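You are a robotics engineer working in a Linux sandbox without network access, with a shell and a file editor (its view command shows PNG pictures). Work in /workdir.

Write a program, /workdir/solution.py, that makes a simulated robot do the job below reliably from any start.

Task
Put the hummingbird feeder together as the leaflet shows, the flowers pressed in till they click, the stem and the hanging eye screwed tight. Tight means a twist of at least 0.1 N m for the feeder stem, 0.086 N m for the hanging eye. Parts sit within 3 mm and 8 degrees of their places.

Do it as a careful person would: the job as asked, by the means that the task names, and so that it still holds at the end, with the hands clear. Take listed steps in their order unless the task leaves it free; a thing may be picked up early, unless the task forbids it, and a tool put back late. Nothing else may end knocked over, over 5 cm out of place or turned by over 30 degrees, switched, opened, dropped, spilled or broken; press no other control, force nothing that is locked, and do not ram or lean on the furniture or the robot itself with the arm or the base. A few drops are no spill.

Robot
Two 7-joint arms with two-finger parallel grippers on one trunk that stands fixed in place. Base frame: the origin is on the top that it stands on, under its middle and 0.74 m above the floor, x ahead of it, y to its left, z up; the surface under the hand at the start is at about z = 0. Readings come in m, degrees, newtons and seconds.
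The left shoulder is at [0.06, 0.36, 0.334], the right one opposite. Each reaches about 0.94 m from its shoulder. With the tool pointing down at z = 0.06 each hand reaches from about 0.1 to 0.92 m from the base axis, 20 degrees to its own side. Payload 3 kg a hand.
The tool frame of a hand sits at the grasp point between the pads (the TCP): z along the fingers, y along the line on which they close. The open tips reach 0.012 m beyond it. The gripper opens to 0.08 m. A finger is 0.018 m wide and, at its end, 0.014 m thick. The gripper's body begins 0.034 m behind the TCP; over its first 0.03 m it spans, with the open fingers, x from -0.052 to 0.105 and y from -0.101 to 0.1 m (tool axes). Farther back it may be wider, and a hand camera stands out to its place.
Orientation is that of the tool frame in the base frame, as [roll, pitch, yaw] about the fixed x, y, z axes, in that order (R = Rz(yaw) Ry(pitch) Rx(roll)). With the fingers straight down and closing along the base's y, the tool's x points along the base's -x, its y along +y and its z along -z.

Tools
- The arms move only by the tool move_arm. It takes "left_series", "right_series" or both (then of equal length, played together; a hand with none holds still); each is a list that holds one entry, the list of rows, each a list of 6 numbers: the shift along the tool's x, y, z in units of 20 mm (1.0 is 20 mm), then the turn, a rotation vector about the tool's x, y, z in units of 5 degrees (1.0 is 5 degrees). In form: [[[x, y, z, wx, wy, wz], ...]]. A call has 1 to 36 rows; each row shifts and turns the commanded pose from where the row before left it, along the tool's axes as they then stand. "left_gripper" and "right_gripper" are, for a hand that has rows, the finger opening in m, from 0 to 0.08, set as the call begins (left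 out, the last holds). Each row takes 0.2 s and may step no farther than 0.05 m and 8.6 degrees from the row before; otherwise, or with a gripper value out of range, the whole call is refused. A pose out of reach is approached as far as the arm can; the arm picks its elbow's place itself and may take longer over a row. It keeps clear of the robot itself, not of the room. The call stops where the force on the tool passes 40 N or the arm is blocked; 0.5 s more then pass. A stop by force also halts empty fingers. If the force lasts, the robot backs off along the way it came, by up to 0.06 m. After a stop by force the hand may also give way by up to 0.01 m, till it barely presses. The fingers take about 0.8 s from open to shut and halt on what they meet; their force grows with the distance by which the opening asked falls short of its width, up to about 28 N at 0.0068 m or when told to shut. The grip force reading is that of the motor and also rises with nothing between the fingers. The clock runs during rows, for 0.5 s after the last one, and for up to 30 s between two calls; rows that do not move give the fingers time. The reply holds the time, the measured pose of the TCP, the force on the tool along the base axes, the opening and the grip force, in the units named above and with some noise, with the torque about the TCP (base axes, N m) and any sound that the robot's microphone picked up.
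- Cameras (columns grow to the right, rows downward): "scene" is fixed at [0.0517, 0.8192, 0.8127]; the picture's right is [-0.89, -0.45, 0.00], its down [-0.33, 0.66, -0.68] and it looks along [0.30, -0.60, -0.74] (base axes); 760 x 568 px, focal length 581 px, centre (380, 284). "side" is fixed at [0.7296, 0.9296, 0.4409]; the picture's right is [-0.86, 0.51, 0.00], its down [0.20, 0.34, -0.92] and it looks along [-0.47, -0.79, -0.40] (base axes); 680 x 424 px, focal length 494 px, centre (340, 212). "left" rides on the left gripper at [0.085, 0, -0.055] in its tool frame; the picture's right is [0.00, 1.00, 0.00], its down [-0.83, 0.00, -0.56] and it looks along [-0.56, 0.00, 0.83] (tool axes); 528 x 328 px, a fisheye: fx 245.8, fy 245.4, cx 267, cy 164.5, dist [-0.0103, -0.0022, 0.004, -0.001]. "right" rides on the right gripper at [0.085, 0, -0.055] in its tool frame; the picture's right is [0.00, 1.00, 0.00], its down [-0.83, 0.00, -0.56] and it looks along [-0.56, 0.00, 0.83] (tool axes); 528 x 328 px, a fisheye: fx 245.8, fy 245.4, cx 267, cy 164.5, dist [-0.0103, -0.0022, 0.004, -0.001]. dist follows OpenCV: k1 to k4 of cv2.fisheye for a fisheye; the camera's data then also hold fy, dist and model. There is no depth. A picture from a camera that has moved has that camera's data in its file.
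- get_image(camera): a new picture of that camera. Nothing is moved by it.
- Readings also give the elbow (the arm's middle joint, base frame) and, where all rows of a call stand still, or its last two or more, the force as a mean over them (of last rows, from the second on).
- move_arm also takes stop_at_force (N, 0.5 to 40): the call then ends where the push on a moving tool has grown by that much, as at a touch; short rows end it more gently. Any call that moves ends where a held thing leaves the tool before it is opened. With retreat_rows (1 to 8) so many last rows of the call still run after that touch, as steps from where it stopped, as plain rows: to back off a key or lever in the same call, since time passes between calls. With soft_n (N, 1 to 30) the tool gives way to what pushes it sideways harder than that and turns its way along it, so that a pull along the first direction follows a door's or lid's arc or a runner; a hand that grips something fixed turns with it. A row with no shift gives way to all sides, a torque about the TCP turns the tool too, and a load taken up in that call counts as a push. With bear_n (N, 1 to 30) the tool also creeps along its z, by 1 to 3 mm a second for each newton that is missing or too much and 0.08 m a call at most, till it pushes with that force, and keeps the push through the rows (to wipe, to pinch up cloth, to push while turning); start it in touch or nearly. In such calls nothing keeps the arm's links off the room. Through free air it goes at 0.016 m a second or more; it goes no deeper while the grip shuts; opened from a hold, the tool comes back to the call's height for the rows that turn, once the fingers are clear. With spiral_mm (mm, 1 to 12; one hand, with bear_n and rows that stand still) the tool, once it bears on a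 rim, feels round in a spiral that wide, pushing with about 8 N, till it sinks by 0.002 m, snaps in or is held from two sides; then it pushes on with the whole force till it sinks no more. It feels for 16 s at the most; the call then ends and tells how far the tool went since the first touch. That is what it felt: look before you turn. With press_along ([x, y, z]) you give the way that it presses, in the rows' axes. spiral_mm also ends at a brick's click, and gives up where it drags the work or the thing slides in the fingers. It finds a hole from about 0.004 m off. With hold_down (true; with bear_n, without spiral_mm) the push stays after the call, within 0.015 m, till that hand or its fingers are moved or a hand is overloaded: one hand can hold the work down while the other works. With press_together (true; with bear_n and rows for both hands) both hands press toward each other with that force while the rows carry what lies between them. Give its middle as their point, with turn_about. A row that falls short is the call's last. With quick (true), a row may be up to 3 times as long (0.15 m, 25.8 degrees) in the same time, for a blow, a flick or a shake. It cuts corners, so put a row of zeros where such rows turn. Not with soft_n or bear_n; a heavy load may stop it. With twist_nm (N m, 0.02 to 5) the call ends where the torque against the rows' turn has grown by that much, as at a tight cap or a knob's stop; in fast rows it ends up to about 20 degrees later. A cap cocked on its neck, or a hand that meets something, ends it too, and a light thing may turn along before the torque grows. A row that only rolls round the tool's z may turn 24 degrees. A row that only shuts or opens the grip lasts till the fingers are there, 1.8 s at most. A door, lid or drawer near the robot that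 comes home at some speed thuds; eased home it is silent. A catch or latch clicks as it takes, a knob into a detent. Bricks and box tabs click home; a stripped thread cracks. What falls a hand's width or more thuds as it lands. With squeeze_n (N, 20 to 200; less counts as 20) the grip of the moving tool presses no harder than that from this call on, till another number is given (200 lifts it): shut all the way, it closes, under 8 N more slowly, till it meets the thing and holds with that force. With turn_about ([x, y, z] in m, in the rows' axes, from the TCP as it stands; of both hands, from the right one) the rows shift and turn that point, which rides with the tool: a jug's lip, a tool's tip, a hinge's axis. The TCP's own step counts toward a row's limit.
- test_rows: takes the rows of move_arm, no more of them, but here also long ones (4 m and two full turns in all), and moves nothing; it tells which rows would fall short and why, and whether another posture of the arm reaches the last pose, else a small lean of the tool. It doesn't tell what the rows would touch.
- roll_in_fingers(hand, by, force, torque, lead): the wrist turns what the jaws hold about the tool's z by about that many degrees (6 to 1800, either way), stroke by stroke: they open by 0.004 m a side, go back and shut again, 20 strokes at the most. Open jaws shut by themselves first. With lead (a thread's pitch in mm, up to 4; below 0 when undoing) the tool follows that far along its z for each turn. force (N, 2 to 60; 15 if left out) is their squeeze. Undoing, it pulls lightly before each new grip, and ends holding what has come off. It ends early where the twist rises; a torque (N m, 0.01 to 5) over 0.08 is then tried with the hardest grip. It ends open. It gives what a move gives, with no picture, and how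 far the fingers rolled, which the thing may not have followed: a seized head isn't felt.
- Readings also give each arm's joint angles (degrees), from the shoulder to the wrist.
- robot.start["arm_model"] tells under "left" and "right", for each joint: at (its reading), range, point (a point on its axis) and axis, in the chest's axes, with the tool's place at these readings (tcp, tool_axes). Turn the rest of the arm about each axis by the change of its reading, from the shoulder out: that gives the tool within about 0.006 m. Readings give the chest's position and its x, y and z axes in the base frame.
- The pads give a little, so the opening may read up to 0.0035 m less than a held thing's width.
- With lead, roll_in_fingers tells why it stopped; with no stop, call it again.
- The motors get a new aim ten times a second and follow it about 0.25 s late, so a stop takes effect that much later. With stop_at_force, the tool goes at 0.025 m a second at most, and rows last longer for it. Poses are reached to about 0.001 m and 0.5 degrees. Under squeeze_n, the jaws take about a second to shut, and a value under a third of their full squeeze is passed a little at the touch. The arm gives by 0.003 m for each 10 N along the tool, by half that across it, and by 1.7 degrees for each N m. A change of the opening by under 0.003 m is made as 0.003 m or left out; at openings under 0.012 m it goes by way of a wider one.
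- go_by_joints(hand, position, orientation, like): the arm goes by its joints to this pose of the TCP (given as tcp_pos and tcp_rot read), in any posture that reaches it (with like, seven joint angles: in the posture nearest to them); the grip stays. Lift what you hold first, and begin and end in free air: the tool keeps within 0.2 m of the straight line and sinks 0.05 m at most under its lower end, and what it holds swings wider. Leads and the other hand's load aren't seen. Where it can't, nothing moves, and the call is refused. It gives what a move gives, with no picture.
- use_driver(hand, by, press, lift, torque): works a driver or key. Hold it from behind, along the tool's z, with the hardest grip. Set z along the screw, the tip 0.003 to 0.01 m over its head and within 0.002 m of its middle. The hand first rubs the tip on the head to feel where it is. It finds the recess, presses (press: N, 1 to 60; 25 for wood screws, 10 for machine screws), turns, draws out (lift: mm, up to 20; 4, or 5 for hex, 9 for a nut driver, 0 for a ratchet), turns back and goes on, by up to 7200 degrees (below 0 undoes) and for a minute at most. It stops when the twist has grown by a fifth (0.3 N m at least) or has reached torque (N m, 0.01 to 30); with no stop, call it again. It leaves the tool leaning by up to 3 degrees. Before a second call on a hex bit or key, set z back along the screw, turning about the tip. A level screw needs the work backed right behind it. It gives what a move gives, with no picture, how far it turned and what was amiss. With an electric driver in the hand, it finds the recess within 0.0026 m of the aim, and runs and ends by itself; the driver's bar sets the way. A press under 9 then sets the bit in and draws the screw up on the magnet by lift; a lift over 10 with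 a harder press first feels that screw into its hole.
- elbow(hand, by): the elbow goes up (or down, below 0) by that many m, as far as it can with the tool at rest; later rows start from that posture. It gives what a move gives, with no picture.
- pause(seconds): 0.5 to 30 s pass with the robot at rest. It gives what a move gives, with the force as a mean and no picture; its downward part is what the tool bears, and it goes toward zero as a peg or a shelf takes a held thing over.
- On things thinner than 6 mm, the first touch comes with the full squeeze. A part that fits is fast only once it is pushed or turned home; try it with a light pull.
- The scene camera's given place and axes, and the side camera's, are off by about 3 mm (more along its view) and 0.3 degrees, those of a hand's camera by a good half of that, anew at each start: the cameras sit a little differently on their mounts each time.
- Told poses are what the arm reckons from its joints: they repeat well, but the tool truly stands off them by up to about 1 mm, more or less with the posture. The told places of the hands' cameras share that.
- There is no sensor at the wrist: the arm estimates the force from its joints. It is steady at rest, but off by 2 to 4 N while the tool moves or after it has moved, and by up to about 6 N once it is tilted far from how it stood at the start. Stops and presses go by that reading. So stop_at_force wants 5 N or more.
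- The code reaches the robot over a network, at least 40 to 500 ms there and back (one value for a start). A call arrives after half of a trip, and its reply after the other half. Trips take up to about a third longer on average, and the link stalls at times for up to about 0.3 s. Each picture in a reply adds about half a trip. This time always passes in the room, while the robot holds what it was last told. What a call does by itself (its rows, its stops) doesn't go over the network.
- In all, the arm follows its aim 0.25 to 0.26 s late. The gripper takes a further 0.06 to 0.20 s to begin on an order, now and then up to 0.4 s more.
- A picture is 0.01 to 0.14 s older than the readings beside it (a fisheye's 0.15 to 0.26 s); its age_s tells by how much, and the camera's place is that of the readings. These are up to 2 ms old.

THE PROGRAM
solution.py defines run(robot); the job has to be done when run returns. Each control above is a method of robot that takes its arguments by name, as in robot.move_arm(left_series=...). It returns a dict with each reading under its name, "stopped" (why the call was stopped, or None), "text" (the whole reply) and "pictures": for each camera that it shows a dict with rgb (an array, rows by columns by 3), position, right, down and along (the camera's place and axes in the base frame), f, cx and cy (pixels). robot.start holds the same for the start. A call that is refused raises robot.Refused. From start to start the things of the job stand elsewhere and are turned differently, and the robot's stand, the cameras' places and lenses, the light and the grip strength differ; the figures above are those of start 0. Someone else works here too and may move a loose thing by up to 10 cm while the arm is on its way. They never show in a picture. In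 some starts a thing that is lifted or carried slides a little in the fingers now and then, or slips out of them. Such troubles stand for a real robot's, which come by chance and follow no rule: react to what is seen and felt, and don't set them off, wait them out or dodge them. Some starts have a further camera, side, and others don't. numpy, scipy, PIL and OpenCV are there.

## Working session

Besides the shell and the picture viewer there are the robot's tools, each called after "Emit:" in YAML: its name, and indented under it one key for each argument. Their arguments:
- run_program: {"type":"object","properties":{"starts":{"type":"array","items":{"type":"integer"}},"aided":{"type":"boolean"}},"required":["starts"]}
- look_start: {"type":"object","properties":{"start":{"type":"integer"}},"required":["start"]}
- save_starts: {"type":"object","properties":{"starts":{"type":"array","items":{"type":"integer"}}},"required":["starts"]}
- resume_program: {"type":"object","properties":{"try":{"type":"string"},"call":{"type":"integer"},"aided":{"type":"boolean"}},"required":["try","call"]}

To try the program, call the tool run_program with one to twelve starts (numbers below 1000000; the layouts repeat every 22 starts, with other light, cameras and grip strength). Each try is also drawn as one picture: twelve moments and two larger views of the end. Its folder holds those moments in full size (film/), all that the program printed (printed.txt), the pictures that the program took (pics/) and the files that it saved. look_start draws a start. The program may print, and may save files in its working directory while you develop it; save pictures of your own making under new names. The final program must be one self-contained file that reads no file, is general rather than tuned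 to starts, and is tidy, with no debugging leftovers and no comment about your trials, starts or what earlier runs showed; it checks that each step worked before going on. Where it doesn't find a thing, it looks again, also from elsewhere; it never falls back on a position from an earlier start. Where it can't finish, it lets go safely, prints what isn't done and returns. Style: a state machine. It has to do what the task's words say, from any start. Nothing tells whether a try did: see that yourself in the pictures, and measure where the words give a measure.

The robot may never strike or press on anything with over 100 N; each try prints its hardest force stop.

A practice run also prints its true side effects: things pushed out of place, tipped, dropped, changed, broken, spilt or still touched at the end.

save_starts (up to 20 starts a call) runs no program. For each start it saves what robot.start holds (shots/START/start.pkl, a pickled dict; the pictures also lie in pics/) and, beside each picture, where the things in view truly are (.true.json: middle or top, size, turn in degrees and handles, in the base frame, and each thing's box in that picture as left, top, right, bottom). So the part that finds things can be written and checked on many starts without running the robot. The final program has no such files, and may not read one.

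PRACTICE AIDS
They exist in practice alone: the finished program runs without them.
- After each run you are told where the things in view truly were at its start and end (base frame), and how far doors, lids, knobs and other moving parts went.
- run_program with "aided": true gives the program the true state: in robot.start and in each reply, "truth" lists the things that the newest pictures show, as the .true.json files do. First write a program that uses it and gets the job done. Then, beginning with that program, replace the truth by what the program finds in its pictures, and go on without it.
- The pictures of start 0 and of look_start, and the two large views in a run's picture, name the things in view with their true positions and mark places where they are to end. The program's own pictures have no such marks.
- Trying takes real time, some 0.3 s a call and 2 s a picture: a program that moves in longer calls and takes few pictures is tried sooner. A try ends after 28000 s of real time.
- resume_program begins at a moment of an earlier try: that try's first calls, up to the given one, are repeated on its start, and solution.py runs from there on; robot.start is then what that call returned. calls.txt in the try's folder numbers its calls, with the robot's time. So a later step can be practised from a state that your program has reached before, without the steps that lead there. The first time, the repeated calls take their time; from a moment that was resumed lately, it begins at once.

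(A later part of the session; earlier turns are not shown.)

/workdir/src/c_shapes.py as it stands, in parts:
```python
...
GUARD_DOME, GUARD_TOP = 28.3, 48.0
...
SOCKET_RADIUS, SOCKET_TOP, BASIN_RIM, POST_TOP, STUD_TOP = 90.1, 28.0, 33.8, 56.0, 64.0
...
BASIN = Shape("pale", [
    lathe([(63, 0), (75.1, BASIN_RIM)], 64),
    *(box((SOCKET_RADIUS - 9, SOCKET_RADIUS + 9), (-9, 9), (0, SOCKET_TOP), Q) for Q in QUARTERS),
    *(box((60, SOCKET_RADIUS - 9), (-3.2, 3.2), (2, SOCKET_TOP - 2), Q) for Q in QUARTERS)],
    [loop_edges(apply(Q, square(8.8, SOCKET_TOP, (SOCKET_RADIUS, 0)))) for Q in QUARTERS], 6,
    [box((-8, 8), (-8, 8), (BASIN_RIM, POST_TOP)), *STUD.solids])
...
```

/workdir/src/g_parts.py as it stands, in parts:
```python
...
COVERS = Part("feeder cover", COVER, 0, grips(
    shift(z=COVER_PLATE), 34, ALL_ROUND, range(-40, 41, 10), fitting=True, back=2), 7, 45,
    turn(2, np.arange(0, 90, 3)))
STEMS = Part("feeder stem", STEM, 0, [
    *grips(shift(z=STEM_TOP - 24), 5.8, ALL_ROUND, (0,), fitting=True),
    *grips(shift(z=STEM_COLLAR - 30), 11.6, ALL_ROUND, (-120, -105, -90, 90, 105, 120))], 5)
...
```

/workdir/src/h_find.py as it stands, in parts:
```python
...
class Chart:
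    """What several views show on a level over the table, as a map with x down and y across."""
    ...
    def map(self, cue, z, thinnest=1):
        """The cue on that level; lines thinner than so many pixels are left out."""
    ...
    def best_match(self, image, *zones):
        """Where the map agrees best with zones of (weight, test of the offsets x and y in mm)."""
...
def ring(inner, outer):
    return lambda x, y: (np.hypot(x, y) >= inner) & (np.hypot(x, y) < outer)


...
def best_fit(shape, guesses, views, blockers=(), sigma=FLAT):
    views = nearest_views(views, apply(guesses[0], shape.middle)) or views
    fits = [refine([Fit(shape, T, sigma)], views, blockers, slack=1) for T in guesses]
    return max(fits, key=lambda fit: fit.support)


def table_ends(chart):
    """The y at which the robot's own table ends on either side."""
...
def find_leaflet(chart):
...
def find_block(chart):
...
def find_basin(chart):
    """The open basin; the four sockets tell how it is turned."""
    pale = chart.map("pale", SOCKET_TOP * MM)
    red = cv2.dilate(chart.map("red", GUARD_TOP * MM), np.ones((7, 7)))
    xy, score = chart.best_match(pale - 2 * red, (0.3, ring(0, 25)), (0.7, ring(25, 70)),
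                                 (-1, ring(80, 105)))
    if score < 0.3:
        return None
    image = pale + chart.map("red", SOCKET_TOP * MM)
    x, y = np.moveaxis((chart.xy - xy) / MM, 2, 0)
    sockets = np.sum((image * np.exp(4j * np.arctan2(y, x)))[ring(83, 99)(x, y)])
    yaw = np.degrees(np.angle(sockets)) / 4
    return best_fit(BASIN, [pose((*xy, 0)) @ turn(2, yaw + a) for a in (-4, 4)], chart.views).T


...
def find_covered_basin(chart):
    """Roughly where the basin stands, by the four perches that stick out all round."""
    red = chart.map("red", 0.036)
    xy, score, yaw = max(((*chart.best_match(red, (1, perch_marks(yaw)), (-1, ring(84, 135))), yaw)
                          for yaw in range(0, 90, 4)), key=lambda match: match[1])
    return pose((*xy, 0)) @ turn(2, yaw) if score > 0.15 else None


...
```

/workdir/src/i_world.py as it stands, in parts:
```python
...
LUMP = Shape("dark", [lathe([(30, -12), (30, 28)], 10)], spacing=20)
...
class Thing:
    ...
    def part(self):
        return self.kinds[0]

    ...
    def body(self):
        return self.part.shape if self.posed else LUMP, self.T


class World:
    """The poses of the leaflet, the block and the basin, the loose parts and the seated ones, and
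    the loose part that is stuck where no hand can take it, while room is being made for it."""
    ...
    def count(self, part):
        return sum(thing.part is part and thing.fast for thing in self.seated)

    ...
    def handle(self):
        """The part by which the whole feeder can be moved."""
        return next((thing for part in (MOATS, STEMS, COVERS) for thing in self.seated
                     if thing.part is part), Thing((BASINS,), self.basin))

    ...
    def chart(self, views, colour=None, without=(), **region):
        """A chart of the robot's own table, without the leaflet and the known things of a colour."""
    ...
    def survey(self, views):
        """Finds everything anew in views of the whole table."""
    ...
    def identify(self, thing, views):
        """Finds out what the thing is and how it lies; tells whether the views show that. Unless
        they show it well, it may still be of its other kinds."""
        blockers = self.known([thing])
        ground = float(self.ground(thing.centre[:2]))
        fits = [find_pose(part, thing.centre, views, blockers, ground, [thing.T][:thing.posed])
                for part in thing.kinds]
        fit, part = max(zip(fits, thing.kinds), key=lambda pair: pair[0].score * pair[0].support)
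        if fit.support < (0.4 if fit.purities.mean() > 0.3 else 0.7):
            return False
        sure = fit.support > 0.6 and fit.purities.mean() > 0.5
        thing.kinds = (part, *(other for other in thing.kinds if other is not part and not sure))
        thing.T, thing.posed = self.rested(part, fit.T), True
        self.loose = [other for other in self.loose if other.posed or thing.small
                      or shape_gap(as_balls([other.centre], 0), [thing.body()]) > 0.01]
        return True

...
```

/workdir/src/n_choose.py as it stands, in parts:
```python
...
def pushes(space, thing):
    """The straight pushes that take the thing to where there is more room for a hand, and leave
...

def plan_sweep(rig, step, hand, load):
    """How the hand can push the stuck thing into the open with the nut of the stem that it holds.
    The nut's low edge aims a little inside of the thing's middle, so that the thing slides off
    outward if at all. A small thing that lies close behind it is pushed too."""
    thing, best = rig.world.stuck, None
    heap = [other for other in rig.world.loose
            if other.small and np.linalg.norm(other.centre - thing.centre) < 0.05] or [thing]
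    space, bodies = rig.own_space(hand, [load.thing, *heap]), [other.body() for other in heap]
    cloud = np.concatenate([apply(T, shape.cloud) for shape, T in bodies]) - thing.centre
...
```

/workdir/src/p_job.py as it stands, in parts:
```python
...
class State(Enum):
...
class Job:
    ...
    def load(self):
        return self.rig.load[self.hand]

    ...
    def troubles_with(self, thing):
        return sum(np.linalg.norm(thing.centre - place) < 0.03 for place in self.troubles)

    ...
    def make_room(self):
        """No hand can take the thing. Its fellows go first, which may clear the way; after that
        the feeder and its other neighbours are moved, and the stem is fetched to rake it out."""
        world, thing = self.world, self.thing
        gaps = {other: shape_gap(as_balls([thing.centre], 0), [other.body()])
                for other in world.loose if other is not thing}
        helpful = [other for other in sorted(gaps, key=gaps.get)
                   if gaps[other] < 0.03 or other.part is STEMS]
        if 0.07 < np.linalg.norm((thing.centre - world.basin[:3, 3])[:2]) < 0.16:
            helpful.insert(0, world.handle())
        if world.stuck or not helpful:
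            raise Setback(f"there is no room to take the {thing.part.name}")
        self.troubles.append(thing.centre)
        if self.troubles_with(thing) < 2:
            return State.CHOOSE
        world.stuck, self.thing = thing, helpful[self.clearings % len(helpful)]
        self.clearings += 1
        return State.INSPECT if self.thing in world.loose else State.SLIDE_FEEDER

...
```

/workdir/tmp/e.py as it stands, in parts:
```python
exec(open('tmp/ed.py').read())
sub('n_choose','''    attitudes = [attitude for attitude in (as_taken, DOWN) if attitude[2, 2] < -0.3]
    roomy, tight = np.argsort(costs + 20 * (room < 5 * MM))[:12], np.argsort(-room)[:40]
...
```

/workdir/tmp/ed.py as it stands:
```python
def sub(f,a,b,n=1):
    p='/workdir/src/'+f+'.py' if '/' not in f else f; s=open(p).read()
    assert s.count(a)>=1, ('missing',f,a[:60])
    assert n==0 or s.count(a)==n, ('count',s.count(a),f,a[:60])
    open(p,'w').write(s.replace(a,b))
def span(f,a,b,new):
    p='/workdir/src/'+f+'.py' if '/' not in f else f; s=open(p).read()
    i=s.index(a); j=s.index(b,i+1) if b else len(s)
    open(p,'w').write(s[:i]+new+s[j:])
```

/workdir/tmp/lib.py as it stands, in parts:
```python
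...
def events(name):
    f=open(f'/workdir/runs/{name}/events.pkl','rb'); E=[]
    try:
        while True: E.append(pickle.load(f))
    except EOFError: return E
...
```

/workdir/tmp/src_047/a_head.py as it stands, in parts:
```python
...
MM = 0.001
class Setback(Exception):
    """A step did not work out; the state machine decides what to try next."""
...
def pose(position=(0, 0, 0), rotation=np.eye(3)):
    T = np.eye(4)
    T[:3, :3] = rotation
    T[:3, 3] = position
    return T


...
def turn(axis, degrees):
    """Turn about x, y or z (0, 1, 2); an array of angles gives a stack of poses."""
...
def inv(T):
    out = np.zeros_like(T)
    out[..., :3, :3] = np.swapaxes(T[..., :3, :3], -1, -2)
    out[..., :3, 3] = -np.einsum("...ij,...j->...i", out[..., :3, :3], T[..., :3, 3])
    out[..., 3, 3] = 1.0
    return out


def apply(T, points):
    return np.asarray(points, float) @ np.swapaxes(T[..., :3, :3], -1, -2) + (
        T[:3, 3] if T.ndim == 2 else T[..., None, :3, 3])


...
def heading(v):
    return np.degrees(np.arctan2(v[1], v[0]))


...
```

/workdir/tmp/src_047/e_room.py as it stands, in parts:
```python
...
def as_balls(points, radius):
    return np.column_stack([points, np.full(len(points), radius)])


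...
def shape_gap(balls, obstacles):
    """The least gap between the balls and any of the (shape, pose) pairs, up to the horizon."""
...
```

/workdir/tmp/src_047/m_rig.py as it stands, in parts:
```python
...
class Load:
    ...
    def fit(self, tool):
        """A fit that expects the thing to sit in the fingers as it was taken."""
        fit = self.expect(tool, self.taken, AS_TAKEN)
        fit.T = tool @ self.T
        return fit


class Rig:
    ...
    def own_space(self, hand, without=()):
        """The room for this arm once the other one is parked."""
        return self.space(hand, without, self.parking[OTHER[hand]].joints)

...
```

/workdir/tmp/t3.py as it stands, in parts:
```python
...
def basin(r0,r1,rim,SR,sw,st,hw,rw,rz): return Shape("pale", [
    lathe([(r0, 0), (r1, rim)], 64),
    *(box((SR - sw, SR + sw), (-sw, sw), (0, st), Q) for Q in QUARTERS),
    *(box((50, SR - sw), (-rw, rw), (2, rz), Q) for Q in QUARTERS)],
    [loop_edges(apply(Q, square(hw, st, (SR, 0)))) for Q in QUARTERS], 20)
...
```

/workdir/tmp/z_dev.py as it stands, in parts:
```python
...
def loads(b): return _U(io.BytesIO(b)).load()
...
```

View /workdir/tmp/v.png

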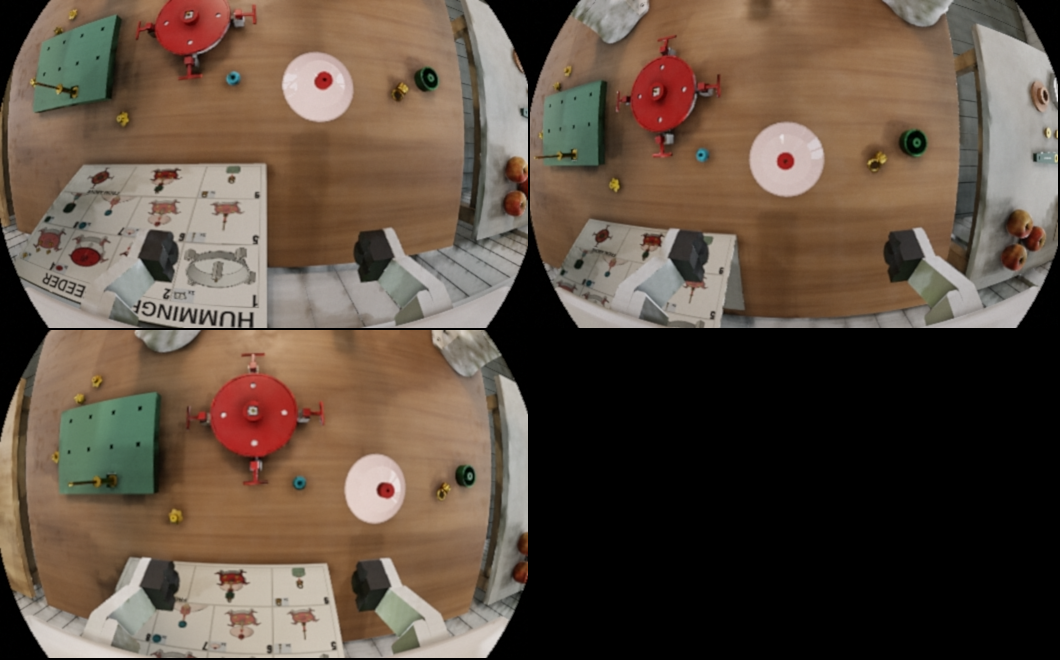

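```bash
cd /workdir; export OMP_NUM_THREADS=1 OPENBLAS_NUM_THREADS=1; grep -v "  fit" runs/048_start607/log.txt | awk -F'[][ ]' '$2>=376 && $2<=620' | cut -c1-230 | head -40; cat > tmp/t92.py <<'E'
exec(open('/workdir/tmp/lib.py').read())
np.set_printoptions(precision=3)
for name in ('048_start605','048_start607'):
  E=events(name); n=0
  for i,(k,t,b) in enumerate(E):
    if t=='survey' and k>400 and n<2:
        n+=1
        V=loads(b); job=loads(next(b for kk,tt,b in E[i::-1] if tt.startswith('state'))); w=job.world
        print(name,k,'before',w.basin[:2,3],heading(w.basin[:,0]),len(w.seated))
        w.loose=[]; chart=w.chart(V)
        pale = chart.map("pale", SOCKET_TOP * MM); red = cv2.dilate(chart.map("red", GUARD_TOP * MM), np.ones((7, 7)))
        print('  match',chart.best_match(pale - 2 * red, (0.3, ring(0, 25)), (0.7, ring(25, 70)), (-1, ring(80, 105))))
        T=find_basin(chart); C=find_covered_basin(chart)
        print('  open',T if T is None else (T[:2,3],heading(T[:,0]),best_fit(BASIN,[T],V).support),'covered',C if C is None else (C[:2,3],heading(C[:,0])))
        w.survey(V); print('  after',w.basin[:2,3],heading(w.basin[:,0]),len(w.seated))
E
python tmp/t92.py
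```

```text
[376 542s] DROP feeder cover [  0.  -0. 104.]
[380 546s] LANDED [(array([ 1.,  1., 46.]), 0)]
[380 546s] ALIGN SETBACK the feeder cover has left the fingers 
[384 551s] RECOVER -> SURVEY  cpu 0
[409 581s]   survey [(' cover', 212, 51), (' guard', 451, 240), ('r stem', 429, -242), ('perch', 179, -41), ('perch', 241, 154), ('perch', 319, 24), ('flower', 398, -24), ('flower', 397, -78), ('flower', 575, 266), ('flower', 196,
[409 581s] SURVEY -> CHOOSE  cpu 9
[409 581s] CHOOSE -> REVIEW  cpu 0
[420 603s] REVIEW -> CHOOSE  cpu 0
[420 603s] CHOOSE -> SLIDE_FEEDER  cpu 0
[420 603s] SLIDE_FEEDER -> CHOOSE  cpu 0
[420 603s] CHOOSE -> SLIDE_FEEDER  cpu 0
[420 603s] SLIDE_FEEDER -> CHOOSE  cpu 0
[420 603s] CHOOSE -> SLIDE_FEEDER  cpu 0
[420 603s] SLIDE_FEEDER -> CHOOSE  cpu 0
[420 603s] CHOOSE -> INSPECT  cpu 0
[428 618s] INSPECT -> FETCH ('perch', array([0.24, 0.15, 0.03]), 'tilt 2') cpu 2
[439 644s] FETCH -> PUT_DOWN right cpu 12
[445 653s] PUT_DOWN -> INSPECT  cpu 0
[452 662s] INSPECT -> FETCH ('perch', array([0.51, 0.1 , 0.01]), 'tilt 35') cpu 1
[464 680s] FETCH -> PUT_DOWN right cpu 4
[470 687s] PUT_DOWN -> INSPECT  cpu 0
[476 694s] INSPECT -> FETCH ('perch', array([0.44, 0.09, 0.01]), 'tilt 36') cpu 1
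[487 714s] FETCH -> PUT_DOWN right cpu 5
[493 724s] PUT_DOWN -> INSPECT  cpu 0
[499 731s] INSPECT -> FETCH ('perch', array([ 0.5 , -0.09,  0.01]), 'tilt 35') cpu 2
[513 755s] FETCH -> PUT_DOWN left cpu 5
[514 756s] PUT_DOWN SETBACK the perch has left the fingers 
[518 762s] RECOVER -> SURVEY  cpu 0
[542 793s]   survey [(' cover', 211, 52), (' guard', 451, 240), ('r stem', 429, -241), ('perch', 501, -97), ('perch', 174, -37), ('perch', 316, 23), ('perch', 100, 93), ('perch', 91, 45), ('flower', 397, -78), ('flower', 398, -23)
[542 793s] SURVEY -> CHOOSE  cpu 9
[542 793s] CHOOSE -> INSPECT  cpu 0
[548 810s] INSPECT -> FETCH ('perch', array([0.31, 0.03, 0.03]), 'tilt 3') cpu 2
[559 824s] FETCH -> PUT_DOWN right cpu 1
[565 833s] PUT_DOWN -> INSPECT  cpu 0
[571 839s] INSPECT -> FETCH ('perch', array([0.37, 0.05, 0.01]), 'tilt 35') cpu 1
[585 859s] FETCH -> ALIGN right cpu 2
[598 881s] ALIGN SETBACK the perch and its place cannot be made out 
[603 889s] RECOVER -> CHOOSE  cpu 0
[603 889s] CHOOSE -> ALIGN  cpu 0
[613 904s] ALIGN SETBACK the perch and its place cannot be made out 
048_start605 434 before [ 0.298 -0.172] 1.8489500432957633 4
  match (array([ 0.4  , -0.272]), np.float32(0.5513212))
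  open (array([ 0.392, -0.283]), np.float64(-27.41234166780496), np.float64(0.023968784838350056)) covered (array([ 0.296, -0.172]), np.float64(0.0))
  survey [(' cover', 295, -173), (' guard', 428, 70), ('r stem', 408, -470), ('perch', 288, -272), ('perch', 285, -74), ('perch', 399, -174), ('flower', 482, -328), ('flower', 342, -673), ('flower', 430, 240), ('flower', 175, -544), ('flower', 210, -593), ('bead', 393, 317), ('bead', 418, -91)]
  after [ 0.392 -0.283] -27.41234166874924 1
048_start605 463 before [ 0.392 -0.283] -27.41234166874924 1
  match (array([ 0.196, -0.072]), np.float32(0.55536056))
  open (array([ 0.206, -0.095]), np.float64(25.740863511989545), np.float64(0.051774287376381616)) covered (array([ 0.296, -0.172]), np.float64(0.0))
  survey [(' cover', 294, -173), (' guard', 428, 70), ('r stem', 408, -469), ('perch', 291, -69), ('perch', 294, -272), ('perch', 403, -175), ('perch', 194, -180), ('flower', 482, -328), ('flower', 343, -673), ('flower', 174, -543), ('flower', 210, -593), ('flower', 430, 242), ('bead', 395, 316), ('bead', 418, -92)]
  after [ 0.206 -0.095] -64.25913639663499 0
048_start607 409 before [0.211 0.052] -15.423471741470994 4
  match (array([0.148, 0.18 ]), np.float32(0.55051315))
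  open (array([0.148, 0.162]), np.float64(-15.50673217598226), np.float64(0.125)) covered (array([0.212, 0.052]), np.float64(76.0))
  survey [(' cover', 212, 51), (' guard', 451, 240), ('r stem', 429, -242), ('perch', 179, -41), ('perch', 241, 154), ('perch', 319, 24), ('flower', 398, -24), ('flower', 397, -78), ('flower', 575, 266), ('flower', 196, -315), ('flower', 471, -436), ('bead', 632, 363), ('bead', 343, 515)]
  after [0.148 0.162] -15.50673099385401 2
048_start607 542 before [0.148 0.162] -15.50673099385401 2
  match (array([ 0.808, -0.292]), np.float32(0.49513924))
  open (array([ 0.809, -0.298]), np.float64(-6.530910811849881), np.float64(0.06750392464678179)) covered (array([0.212, 0.052]), np.float64(76.0))
  survey [(' cover', 211, 52), (' guard', 451, 240), ('r stem', 429, -241), ('perch', 501, -97), ('perch', 174, -37), ('perch', 316, 23), ('perch', 100, 93), ('perch', 91, 45), ('flower', 397, -78), ('flower', 398, -23), ('flower', 197, -315), ('flower', 571, 265), ('flower', 472, -435), ('bead', 632, 364), ('bead', 343, 515)]
  after [ 0.783 -0.541] -10.179060829724008 0
```

```bash
cd /workdir; export OMP_NUM_THREADS=1 OPENBLAS_NUM_THREADS=1; cat > tmp/t93.py <<'E'
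exec(open('/workdir/tmp/lib.py').read())
np.set_printoptions(precision=3)
out=[]
for d in sorted(glob.glob('/workdir/runs/04[3-8]_*/events.pkl'))[int(sys.argv[1])::2]:
  name=d.split('/')[-2]; f=open(d,'rb'); last=None; row=[]
  try:
    while True:
      k,t,b=pickle.load(f)
      if t.startswith('state'): last=b
      if t=='survey':
        w=loads(last).world
        if w.count(COVERS): break
        V=loads(b); w.loose=[]
        if w.ends is None:
            w.ends=table_ends(Chart(V)); ch=w.chart(V); w.leaflet,w.block=(x.T if x else None for x in (find_leaflet(ch),find_block(ch)))
        T=find_basin(w.chart(V))
        row.append((k,len(w.seated),None if T is None else round(float(best_fit(BASIN,[T],V).support),2), None if T is None or w.basin is None else int(1000*np.linalg.norm(T[:2,3]-w.basin[:2,3]))))
        if len(row)>2: break
  except EOFError: pass
  print(name,row,flush=True)
E
(python tmp/t93.py 0 > tmp/o0.txt 2>&1 & python tmp/t93.py 1 > tmp/o1.txt 2>&1; wait); sort tmp/o0.txt tmp/o1.txt | cut -c1-150
```

```text
043_start352 [(25, 0, 0.79, None), (347, 4, 0.53, 1)]
043_start353 [(24, 0, 0.77, None), (58, 0, 0.8, 50)]
043_start354 [(24, 0, 0.79, None)]
043_start355 [(24, 0, 0.79, None)]
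043_start356 [(25, 0, 0.77, None)]
043_start357 [(24, 0, 0.87, None)]
043_start362 [(24, 0, 0.83, None), (134, 1, 0.77, 0), (248, 2, 0.69, 1)]
043_start364 [(25, 0, 0.8, None), (352, 3, 0.65, 1), (483, 3, 0.63, 0)]
043_start365 [(24, 0, 0.76, None)]
043_start366 [(25, 0, 0.81, None)]
043_start371 [(24, 0, 0.81, None)]
043_start374 [(25, 0, 0.81, None), (311, 4, 0.64, 2)]
044_start378 [(24, 0, 0.79, None)]
044_start383 [(24, 0, 0.76, None)]
044_start384 [(24, 0, 0.85, None)]
044_start385 [(26, 0, 0.73, None), (61, 0, 0.79, 59), (148, 1, 0.75, 2)]
044_start386 [(25, 0, 0.79, None), (430, 3, 0.56, 1)]
044_start388 [(25, 0, 0.77, None)]
044_start389 [(25, 0, 0.79, None)]
044_start390 [(25, 0, 0.77, None)]
044_start393 [(24, 0, 0.81, None)]
044_start394 [(24, 0, 0.81, None), (59, 0, 0.75, 60)]
044_start395 [(25, 0, 0.8, None)]
044_start396 [(25, 0, 0.8, None)]
045_start374 [(25, 0, 0.82, None)]
045_start383 [(25, 0, 0.76, None), (259, 4, 0.56, 0)]
045_start390 [(24, 0, 0.78, None)]
046_start400 [(24, 0, 0.76, None), (187, 2, 0.65, 1), (210, 2, 0.64, 0)]
046_start401 [(24, 0, 0.8, None), (306, 4, 0.53, 0), (346, 4, 0.53, 0)]
046_start402 [(25, 0, 0.82, None), (251, 4, 0.56, 1)]
046_start403 [(24, 0, 0.79, None), (74, 0, 0.82, 0), (154, 0, 0.78, 1)]
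046_start404 [(25, 0, 0.78, None), (116, 1, 0.69, 1), (421, 4, 0.44, 2)]
046_start409 [(24, 0, 0.78, None), (129, 1, 0.77, 0)]
046_start413 [(25, 0, 0.83, None), (259, 4, 0.5, 1)]
046_start414 [(25, 0, 0.83, None), (274, 4, 0.57, 1)]
048_start602 [(24, 0, 0.79, None)]
048_start603 [(25, 0, 0.81, None)]
048_start604 [(25, 0, 0.83, None), (325, 4, 0.6, 1), (376, 4, 0.51, 0)]
048_start605 [(26, 0, 0.81, None), (61, 0, 0.81, 0), (181, 1, 0.75, 1)]
048_start606 [(25, 0, 0.8, None), (321, 3, 0.65, 2)]
048_start607 [(25, 0, 0.77, None), (200, 2, 0.66, 2), (409, 4, 0.12, 126)]
```

```bash
cd /workdir; export OMP_NUM_THREADS=1 OPENBLAS_NUM_THREADS=1; cp -r src tmp/src_048; python - <<'E'
exec(open('tmp/ed.py').read())
sub('h_find','''    return best_fit(BASIN, [pose((*xy, 0)) @ turn(2, yaw + a) for a in (-4, 4)], chart.views).T
''','''    fit = best_fit(BASIN, [pose((*xy, 0)) @ turn(2, yaw + a) for a in (-4, 4)], chart.views)
    return fit.T if fit.support > 0.25 else None
''')
sub('i_world','''        return self.part.shape if self.posed else LUMP, self.T
''','''        return self.part.shape if self.posed else LUMP, self.T

    def distance(self, point):
        return self.body()[0].distance(apply(inv(self.T), [point]))[0]
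''')
sub('i_world','''        self.loose = [other for other in self.loose if other.posed or thing.small
                      or shape_gap(as_balls([other.centre], 0), [thing.body()]) > 0.01]
''','''        self.loose = [other for other in self.loose
                      if other.posed or thing.small or thing.distance(other.centre) > 0.01]
''')
sub('n_choose','''def plan_sweep(rig, step, hand, load):''','''def helpers(rig, thing):
    """What can be taken hold of to make room for a stuck thing, the likeliest to help first: the
    feeder beside it, its close neighbours, the stem as a rake, and small things farther off."""
    world = rig.world
    gaps = {other: other.distance(thing.centre) for other in world.loose if other is not thing}
    for other in gaps:
        if other.part is STEMS and pushes(rig.own_space("left", [thing, other]), thing):
            gaps[other] = min(gaps[other], 0.03)
    beside_feeder = 0.07 < np.linalg.norm((thing.centre - world.basin[:3, 3])[:2]) < 0.16
    return [world.handle()][:int(beside_feeder)] + [
        other for other in sorted(gaps, key=gaps.get) if gaps[other] <= (0.1 if other.small else 0.03)]


def plan_sweep(rig, step, hand, load):''')
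span('p_job','''        """No hand can take the thing. Its fellows go first''','''        world.stuck, self.thing = thing, helpful''','''        """No hand can take the thing. Its fellows go first, which may clear the way; after that
        its helpers are tried in turn. If one of these is stuck too, all may be looked over anew."""
        world, thing = self.world, self.thing
        helpful = helpers(self.rig, world.stuck or thing)
        if not helpful or (world.stuck and self.clearings % 2 == 0):
            raise Setback(f"there is no room to take the {thing.part.name}")
        self.troubles.append(thing.centre)
        if world.stuck or self.troubles_with(thing) < 2:
            return State.CHOOSE
''')
E
cat tmp/ed.py; grep -n "def make_room" -A18 src/p_job.py; grep -v "  fit" runs/048_start604/log.txt | awk -F'[][ ]' '$2>=195 && $2<=300' | cut -c1-200 | head -40;  grep -v "  fit" runs/048_start602/log.txt | awk -F'[][ ]' '$2>=95 && $2<=125' | cut -c1-200
```

```text
def sub(f,a,b,n=1):
    p='/workdir/src/'+f+'.py' if '/' not in f else f; s=open(p).read()
    assert s.count(a)>=1, ('missing',f,a[:60])
    assert n==0 or s.count(a)==n, ('count',s.count(a),f,a[:60])
    open(p,'w').write(s.replace(a,b))
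def span(f,a,b,new):
    p='/workdir/src/'+f+'.py' if '/' not in f else f; s=open(p).read()
    i=s.index(a); j=s.index(b,i+1) if b else len(s)
    open(p,'w').write(s[:i]+new+s[j:])
265:    def make_room(self):
266-        """No hand can take the thing. Its fellows go first, which may clear the way; after that
267-        its helpers are tried in turn. If one of these is stuck too, all may be looked over anew."""
268-        world, thing = self.world, self.thing
269-        helpful = helpers(self.rig, world.stuck or thing)
270-        if not helpful or (world.stuck and self.clearings % 2 == 0):
271-            raise Setback(f"there is no room to take the {thing.part.name}")
272-        self.troubles.append(thing.centre)
273-        if world.stuck or self.troubles_with(thing) < 2:
274-            return State.CHOOSE
275-        world.stuck, self.thing = thing, helpful[self.clearings % len(helpful)]
276-        self.clearings += 1
277-        return State.INSPECT if self.thing in world.loose else State.SLIDE_FEEDER
278-
279-    def rake(self):
280-        """Pushes the stuck thing into the open with the nut of the stem."""
281-        rig, arms, hand, stuck = self.rig, self.arms, self.hand, self.world.stuck
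282-        plan = plan_sweep(rig, self.step, hand, self.load)
283-        if plan:
[195 328s] ALIGN -> INSERT  cpu 1
[196 331s] INSERT -> RELEASE  cpu 0
[199 335s] RELEASE -> CHECK  cpu 0
[202 336s] CHECK -> CHOOSE  cpu 0
[202 336s] CHOOSE -> INSPECT  cpu 0
[212 356s] INSPECT -> FETCH ('perch', array([ 0.2 , -0.46,  0.01]), 'tilt 37') cpu 2
[221 374s] FETCH -> PUT_DOWN right cpu 1
[221 374s] REFUSED go_by_joints was refused: it found no way there; nothing moved right [ -23.7   12.2  -26.3  157.8 -155.5  -27.3  -88.3] [ -16.    5.  -28.  146. -116.    2.  -61.]
[221 374s] REFUSED go_by_joints was refused: it found no way there; nothing moved right [ -23.7   12.2  -26.3  157.8 -155.5  -27.3  -88.3] [ -13.   -4.  -17.  137. -132.    6.  -48.]
[221 374s] REFUSED go_by_joints was refused: it found no way there; nothing moved right [ -23.7   12.2  -26.3  157.8 -155.5  -27.3  -88.3] [  -9.   -2.  -31.  134. -116.    1.  -69.]
[221 374s] REFUSED go_by_joints was refused: it found no way there; nothing moved right [ -23.7   12.2  -26.3  157.8 -155.5  -27.3  -88.3] [ -29.   -1.  -25.  138. -113.    3.  -66.]
[221 374s] PUT_DOWN SETBACK the right arm has no way for its next move 
[221 374s] REFUSED go_by_joints was refused: it found no way there; nothing moved right [ -23.7   12.2  -26.3  157.8 -155.5  -27.3  -88.3] [ -25.    5.  -19.  144. -116.    8.  -53.]
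[221 374s] REFUSED go_by_joints was refused: it found no way there; nothing moved right [ -23.7   12.2  -26.3  157.8 -155.5  -27.3  -88.3] [ -22.   -2.  -10.  138. -139.    5.  -48.]
[221 374s] REFUSED go_by_joints was refused: it found no way there; nothing moved right [ -23.7   12.2  -26.3  157.8 -155.5  -27.3  -88.3] [ -17.   -1.  -24.  133. -121.    3.  -66.]
[221 374s] REFUSED go_by_joints was refused: it found no way there; nothing moved right [ -23.7   12.2  -26.3  157.8 -155.5  -27.3  -88.3] [ -37.    0.  -17.  138. -118.    4.  -63.]
[221 374s] PUT_DOWN SETBACK the right arm has no way for its next move 
[222 379s] RECOVER -> CHOOSE  cpu 0
[222 379s] CHOOSE -> ALIGN  cpu 0
[222 379s] ALIGN -> HAND_OVER  cpu 0
[222 379s] HAND_OVER -> PUT_DOWN  cpu 0
[222 379s] REFUSED go_by_joints was refused: it found no way there; nothing moved right [ -19.1    5.7  -28.6  157.8 -163.   -31.7  -78.4] [  -4.    1.  -18.  135. -144.   -7.  -47.]
[222 379s] REFUSED go_by_joints was refused: it found no way there; nothing moved right [ -19.1    5.7  -28.6  157.8 -163.   -31.7  -78.4] [ 56.   8. -71. 136. -73.  43. -16.]
[222 379s] REFUSED go_by_joints was refused: it found no way there; nothing moved right [ -19.1    5.7  -28.6  157.8 -163.   -31.7  -78.4] [   2.  -10.  -27.  133. -125.    8.  -40.]
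[222 379s] REFUSED go_by_joints was refused: it found no way there; nothing moved right [ -19.1    5.7  -28.6  157.8 -163.   -31.7  -78.4] [   2.   -6.  -40.  134. -116.   -3.  -65.]
[222 379s] PUT_DOWN SETBACK the right arm has no way for its next move 
[223 382s] RECOVER -> SURVEY  cpu 0
[223 382s] REFUSED go_by_joints was refused: it found no way there; nothing moved right [ -18.6    4.4  -28.7  157.8 -164.5  -32.7  -76.5] [-28.  -7. -10. 144. -88.  30. -53.]
[223 382s] REFUSED go_by_joints was refused: it found no way there; nothing moved right [ -18.6    4.4  -28.7  157.8 -164.5  -32.7  -76.5] [-29.  -6. -10. 130. -89.  43. -56.]
[223 382s] REFUSED go_by_joints was refused: it found no way there; nothing moved right [ -18.6    4.4  -28.7  157.8 -164.5  -32.7  -76.5] [ -24.    1.  -19.  139. -128.    9.  -67.]
[223 382s] REFUSED go_by_joints was refused: it found no way there; nothing moved right [ -18.6    4.4  -28.7  157.8 -164.5  -32.7  -76.5] [ -22.   -4.  -10.  152. -130.    7.  -45.]
[224 384s] REFUSED go_by_joints was refused: it found no way there; nothing moved right [ -18.6    4.4  -28.7  157.8 -164.5  -32.7  -76.5] [-28.  -7. -10. 144. -88.  30. -53.]
[224 384s] REFUSED go_by_joints was refused: it found no way there; nothing moved right [ -18.6    4.4  -28.7  157.8 -164.5  -32.7  -76.5] [-29.  -6. -10. 130. -89.  43. -56.]
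[224 384s] REFUSED go_by_joints was refused: it found no way there; nothing moved right [ -18.6    4.4  -28.7  157.8 -164.5  -32.7  -76.5] [ -24.    1.  -19.  139. -128.    9.  -67.]
[224 384s] REFUSED go_by_joints was refused: it found no way there; nothing moved right [ -18.6    4.4  -28.7  157.8 -164.5  -32.7  -76.5] [ -22.   -4.  -10.  152. -130.    7.  -45.]
[224 384s] SURVEY SETBACK the right arm has no way for its next move 
[225 387s] RECOVER -> CHOOSE  cpu 0
[225 387s] CHOOSE -> PUT_DOWN  cpu 0
[233 405s] PUT_DOWN -> INSPECT  cpu 0
[240 416s] INSPECT -> FETCH ('perch', array([0.33, 0.12, 0.01]), 'tilt 35') cpu 2
[95 147s] ALIGN -> INSERT  cpu 1
[96 149s] INSERT -> RELEASE  cpu 0
[99 153s] RELEASE -> CHECK  cpu 0
[102 154s] CHECK -> CHOOSE  cpu 0
[102 154s] CHOOSE -> INSPECT  cpu 0
[107 163s] INSPECT SETBACK the left arm has no way for its next move 
[114 176s] INSPECT -> FETCH ('perch', array([ 0.02, -0.14,  0.01]), 'tilt 36') cpu 2
```

```bash
cd /workdir; cat src/k_arms.py; sed -n 1,105p src/b_kin.py; grep -v "off aim" runs/048_start604/moves.txt | awk '$1>=212 && $1<=228' | cut -c1-150; grep -A30 "^21[4-9] \|^22[0-5] " runs/048_start604/texts.txt | grep "^2[12][0-9] \|right_joint" | cut -c1-120
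```

```text
# --------------------------------------------------------------------------------------------
# The robot's controls, in poses
# --------------------------------------------------------------------------------------------

class Arms:
    """Sends moves and keeps the newest readings."""

    def __init__(self, robot):
        self.robot, self.reply = robot, robot.start
        self.readings = dict(robot.start)
        self.aim = {hand: self.tool(hand) for hand in HANDS}
        self.resting, self.clicks = True, 0
        self.mount = {hand: calibrate_camera(robot.start["pictures"][hand], self.opening(hand))
                      for hand in HANDS}

    def call(self, control, **arguments):
        try:
            self.reply = getattr(self.robot, control)(**arguments)
        except self.robot.Refused as refusal:
            raise Setback(f"{control} was refused: {refusal}") from None
        self.readings.update(self.reply)
        self.resting = control in ("pause", "get_image")
        self.clicks += any(sound in self.reply.get("heard", "") for sound in ("snap", "click"))
        return self.reply

    def tool(self, hand):
        R = Rotation.from_euler("xyz", self.readings[hand + "_tcp_rot"], degrees=True).as_matrix()
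        return pose(self.readings[hand + "_tcp_pos"], R)

    def joints(self, hand):
        return np.array(self.readings[hand + "_joint angles"], float)

    def opening(self, hand):
        return float(np.clip(self.readings[hand + "_finger_gap"], 0, WIDE_OPEN))

    def series(self, hand, poses):
        rows = []
        for A, B in zip([self.aim[hand]] + poses, poses):
            D = inv(A) @ B
            rows.append([*(D[:3, 3] / 0.02), *(np.degrees(rotvec(D[:3, :3])) / 5)])
        return {hand + "_series": [np.round(rows, 5).tolist()]}

    def play(self, hand, poses, opening=None, **options):
        """Takes the tool through these poses; tells whether the move ran to its end."""
        if opening is not None:
            options[hand + "_gripper"] = float(np.clip(opening, 0, WIDE_OPEN))
        reply = self.call("move_arm", **self.series(hand, poses), **options)
        short = reply["stopped"] or "out of reach" in reply["text"]
        self.aim[hand] = self.tool(hand) if short else poses[-1]
        return not short

    def line(self, hand, T, step=0.03, **options):
        distance = gap_between(self.aim[hand], T)[0]
        return self.play(hand, between(self.aim[hand], T, max(step, distance / 30)), **options)

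    def grip(self, hand, opening):
        self.play(hand, [self.aim[hand]], opening)

    def shut(self, hand, squeeze=FULL_SQUEEZE):
        self.play(hand, [self.aim[hand]], 0.0, squeeze_n=squeeze)

    def relax(self, hand):
        """Takes back whatever the tool presses with."""
        self.line(hand, self.tool(hand))

    def press(self, hand, depth):
        """Aims straight down, that far below where the tool stands."""
        aim = self.aim[hand]
        self.line(hand, moved(aim, UP * (self.tool(hand)[2, 3] - depth - aim[2, 3])), step=1.5 * MM)

    def wrist_room(self, hand, way):
        """By how many degrees the tool can still roll about its z, forward (1) or back (-1)."""
        low, high = JOINT_RANGE[6] + (14, -14)
        now = self.joints(hand)[6]
        return max(high - now if (way > 0) == (hand == "right") else now - low, 1.0)

    def wind(self, hand, axis, degrees, pitch=0.0, step=15):
        """Turns the tool clockwise about the vertical through this point, sinking with the pitch,
        and keeps off where the arm would fall short; tells by how many degrees it got."""
        start = self.aim[hand]
        angles = np.linspace(0, degrees, int(abs(degrees) / step) + 2)[1:]
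        poses = [moved(wound(start, axis, a), -UP * pitch * a / 360) for a in angles]
        verdict = self.call("test_rows", **self.series(hand, poses))["text"]
        short = re.search(r"fall short: row (\d+)", verdict)
        self.play(hand, poses[:max(int(short[1]) - 2, 0)] or [start] if short else poses)
        got = heading(start[:, 1]) - heading(self.aim[hand][:, 1])
        return degrees / 2 + wrap(got - degrees / 2)

    def swing(self, hand, joints):
        """Goes to this posture by the joints; tells whether the robot agreed to."""
        T = tool_pose(hand, joints)
        try:
            reply = self.call("go_by_joints", hand=hand, position=T[:3, 3].tolist(),
                              orientation=np.array(roll_pitch_yaw(T)).tolist(),
                              like=np.asarray(joints).tolist())
        except Setback:
            return False
        self.aim[hand] = self.tool(hand) if reply["stopped"] else T
        return True

    def pause(self, seconds=0.5):
        self.call("pause", seconds=seconds)

    def picture(self, hand):
        if not self.resting:
            self.pause()
        return self.call("get_image", camera=hand)["pictures"][hand]


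# --------------------------------------------------------------------------------------------
# Arm kinematics (joint angles as they are read, in degrees; the left arm mirrors the right)
# --------------------------------------------------------------------------------------------

SHOULDER = np.array([0.06, -0.36, 0.334])
UPPER_ARM, ELBOW_OFFSET, FOREARM, WRIST_OFFSET, WRIST_TO_TCP = 0.316, 0.0825, 0.384, 0.088, 0.207
JOINT_RANGE = np.array([[-164, 164], [-99, 99], [-164, 164], [6, 174], [-164, 164], [-33, 179],
                        [-209, 119]], float)
JOINT_SIGN = np.array([1, 1, 1, -1, 1, -1, 1.0])
JOINT_ZERO = np.array([0, 0, 0, 0, 0, 180, 0.0])
LINKS = [pose(SHOULDER), turn(0, -90), turn(0, 90) @ shift(z=UPPER_ARM),
         shift(ELBOW_OFFSET) @ turn(0, 90), shift(-ELBOW_OFFSET) @ turn(0, -90) @ shift(z=FOREARM),
         turn(0, 90), shift(WRIST_OFFSET) @ turn(0, 90)]
FLANGE = shift(z=WRIST_TO_TCP) @ turn(2, 180)
MIRROR = np.diag([1.0, -1.0, 1.0, 1.0])


def sided(hand, T):
    return MIRROR @ T @ MIRROR if hand == "left" else T


def link_frames(hand, joints):
    """The frames of the seven links and of the tool, shape (..., 8, 4, 4)."""
    q = np.asarray(joints, float) * JOINT_SIGN + JOINT_ZERO
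    T, frames = np.eye(4), []
    for i, link in enumerate(LINKS):
        T = T @ link @ turn(2, q[..., i])
        frames.append(T)
    frames.append(T @ FLANGE)
    return sided(hand, np.stack(frames, axis=-3))


def tool_pose(hand, joints):
    return link_frames(hand, joints)[..., 7, :, :]


def postures(hand, T, margin=4.0, step=4.0):
    """All the joint angles that put the tool at T, sampled along the last joint."""
    T = sided(hand, T)
    q7 = np.arange(JOINT_RANGE[6, 0] + margin, JOINT_RANGE[6, 1] - margin, step)
    wrist = T @ inv(FLANGE) @ turn(2, -q7) @ inv(LINKS[6])
    v = apply(inv(wrist), SHOULDER[None])[:, 0]
    upper, lower = np.hypot(UPPER_ARM, ELBOW_OFFSET), np.hypot(FOREARM, ELBOW_OFFSET)
    cosine = (upper ** 2 + lower ** 2 - np.sum(v * v, axis=1)) / (2 * upper * lower)
    q4 = (np.arccos(np.clip(cosine, -1, 1)) - np.pi - np.arctan2(ELBOW_OFFSET, UPPER_ARM)
          - np.arctan2(ELBOW_OFFSET, FOREARM))
    ux = ELBOW_OFFSET * (1 - np.cos(q4)) - UPPER_ARM * np.sin(q4)
    uy = ELBOW_OFFSET * np.sin(q4) - UPPER_ARM * np.cos(q4) - FOREARM
    ok = np.tile((np.abs(cosine) < 1) & (np.abs(v[:, 2]) < np.abs(ux)), 2)
    q5 = np.arcsin(np.clip(v[:, 2] / ux, -1, 1))
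    q5 = np.concatenate([q5, np.pi - q5])[ok]
    q7, q4, ux, uy, v, wrist = (np.concatenate([a, a])[ok] for a in (q7, q4, ux, uy, v, wrist))
    q6 = np.arctan2(uy, ux * np.cos(q5)) - np.arctan2(v[:, 1], v[:, 0])
    q4, q5, q6 = np.degrees([q4, q5, q6])
    R = wrist @ inv(LINKS[3] @ turn(2, q4) @ LINKS[4] @ turn(2, q5) @ LINKS[5] @ turn(2, q6))
    found = []
    for s in (1, -1):
        q1 = np.degrees(np.arctan2(s * R[:, 1, 2], s * R[:, 0, 2]))
        q2 = s * np.degrees(np.arccos(np.clip(R[:, 2, 2], -1, 1)))
        q3 = np.degrees(np.arctan2(s * R[:, 2, 1], -s * R[:, 2, 0]))
        found.append(np.stack([q1, q2, q3, -q4, wrap(q5), wrap(180 - q6), q7], axis=1))
    found = np.concatenate(found)
    found = found[joint_margin(found) > margin]
    return found[elbow_is_up(found)]


def elbow_is_up(joints):
    """Whether the elbow stands well above the line from the shoulder to the wrist."""
    points = link_frames("right", joints)[..., :3, 3] - SHOULDER
    elbow, line = points[..., 3, :], unit(points[..., 5, :])
    return unit(elbow - line * np.sum(elbow * line, axis=-1, keepdims=True))[..., 2] > 0.55


def joint_margin(joints):
    return np.minimum(joints - JOINT_RANGE[:, 0], JOINT_RANGE[:, 1] - joints).min(axis=-1)


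def jacobian(hand, frames):
    """Tool shift (m) and turn (radians) for a radian of each joint."""
    axes = frames[..., :7, :3, 2] * (JOINT_SIGN * (-1 if hand == "left" else 1))[:, None]
    levers = frames[..., 7:, :3, 3] - frames[..., :7, :3, 3]
    return np.swapaxes(np.concatenate([np.cross(axes, levers), axes], axis=-1), -1, -2)


def follow(hand, joints, poses):
    """The joint angles with which the arm tracks these tool poses; None where it cannot."""
    track = []
    q = np.array(joints, float)
    for T in poses:
        for _ in range(6):
            frames = link_frames(hand, q)
            error = np.concatenate([T[:3, 3] - frames[7, :3, 3],
                                    rotvec(T[:3, :3] @ frames[7, :3, :3].T)])
            if np.abs(error).max() < 2e-4:
                break
            J = jacobian(hand, frames)
            q = q + np.degrees(J.T @ np.linalg.solve(J @ J.T + 1e-5 * np.eye(6), error))
        else:
            return None
        if joint_margin(q) < 1.5 or np.abs(q - (track[-1] if track else joints)).max() > 20:
            return None
        track.append(q)
    return np.array(track)
213 go_by_joints right {} [ 212.6 -472.6   89.4] F [-0.2 -1.7 -1.2] M [ 0.26 -0.16  0.13] gap 79.6 0.0  
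214 pause  {'seconds': 0.5}  
216 move_arm right {'right_gripper': 0.033} [ 211.2 -464.7   49.7] F [-0.2  0.1  0.1] M [0.06 0.   0.1 ] gap 32.7 0.1  
217 move_arm right {'stop_at_force': 10} [ 209.1 -457.6   20.7] F [-0.5 -0.7  2.2] M [0.09 0.18 0.13] gap 32.7 0.0  
218 move_arm right {'squeeze_n': 20, 'right_gripper': 0.0} [ 209.  -457.5   21.1] F [-0.3 -0.9  2. ] M [0.12 0.21 0.1 ] gap 12.4 18.7  
219 move_arm right {} [ 209.  -457.6   28.5] F [-0.6  0.  -1. ] M [0.18 0.23 0.11] gap 12.4 17.9  
220 move_arm right {'squeeze_n': 200, 'right_gripper': 0.0} [ 209.  -457.5   28.4] F [-0.6 -0.1 -0.9] M [0.17 0.23 0.12] gap 12.4 18.5  
221 move_arm right {} [ 208.2 -457.8   90.8] F [1.4 1.7 0. ] M [-0.05  0.17 -0.08] gap 12.4 18.6  
222 move_arm right {} [ 208.1 -458.1  120.8] F [-0.7 -0.6  1.1] M [ 0.09 -0.01 -0.08] gap 12.4 18.4  
223 move_arm right {} [ 208.2 -458.   127.1] F [-0.2  0.1  1.2] M [-0.07  0.03 -0.04] gap 12.4 18.7  {'right hand out of reach, approached as far as t
224 go_by_joints left {} [347.7 580.1 370.4] F [-1.5 -2.1 -1.8] M [ 0.42  0.07 -0.05] gap 80.0 0.0  
225 move_arm right {} [ 208.3 -457.   128.3] F [-0.6  0.2  1.4] M [-0.05  0.   -0.03] gap 12.4 18.1  {'right hand out of reach, approached as far as t
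226 go_by_joints right {} [ 563.6 -287.2  293.6] F [0.7 1.2 0.9] M [-0.11 -0.03 -0.19] gap 12.4 18.8  
227 go_by_joints right {} [449.5 164.7 644.7] F [0.3 1.8 0.3] M [ 0.02  0.05 -0.1 ] gap 12.4 19.0  
228 go_by_joints right {} [315.7 104.9  93.1] F [-1.   0.6  0.3] M [-0.08  0.04  0.1 ] gap 12.4 18.6  
214 t: 364.0
right_joint angles: [-26.4, 13.0, -25.1, 155.9, -155.8, -27.4, -89.8]
216 t: 366.3
right_joint angles: [-33.5, 20.7, -19.3, 155.9, -146.8, -21.7, -100.1]
217 t: 368.4
right_joint angles: [-41.6, 25.7, -12.5, 156.2, -141.3, -16.2, -107.2]
218 t: 370.2
right_joint angles: [-41.4, 25.5, -12.6, 156.2, -141.4, -16.3, -107.1]
219 t: 371.3
right_joint angles: [-39.4, 24.1, -14.2, 156.6, -142.4, -17.5, -105.6]
220 t: 372.3
right_joint angles: [-39.4, 24.2, -14.2, 156.5, -142.4, -17.5, -105.7]
221 t: 373.7
right_joint angles: [-23.7, 12.2, -26.3, 157.8, -155.5, -27.3, -88.3]
222 t: 378.9
right_joint angles: [-19.1, 5.7, -28.6, 157.8, -163.0, -31.7, -78.4]
223 t: 381.9
right_joint angles: [-18.6, 4.4, -28.7, 157.8, -164.5, -32.7, -76.5]
224 t: 384.3
right_joint angles: [-18.6, 4.4, -28.7, 157.8, -164.5, -32.7, -76.5]
225 t: 386.7
right_joint angles: [-18.3, 4.1, -28.7, 157.9, -164.8, -32.9, -75.9]
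226 t: 389.6
```

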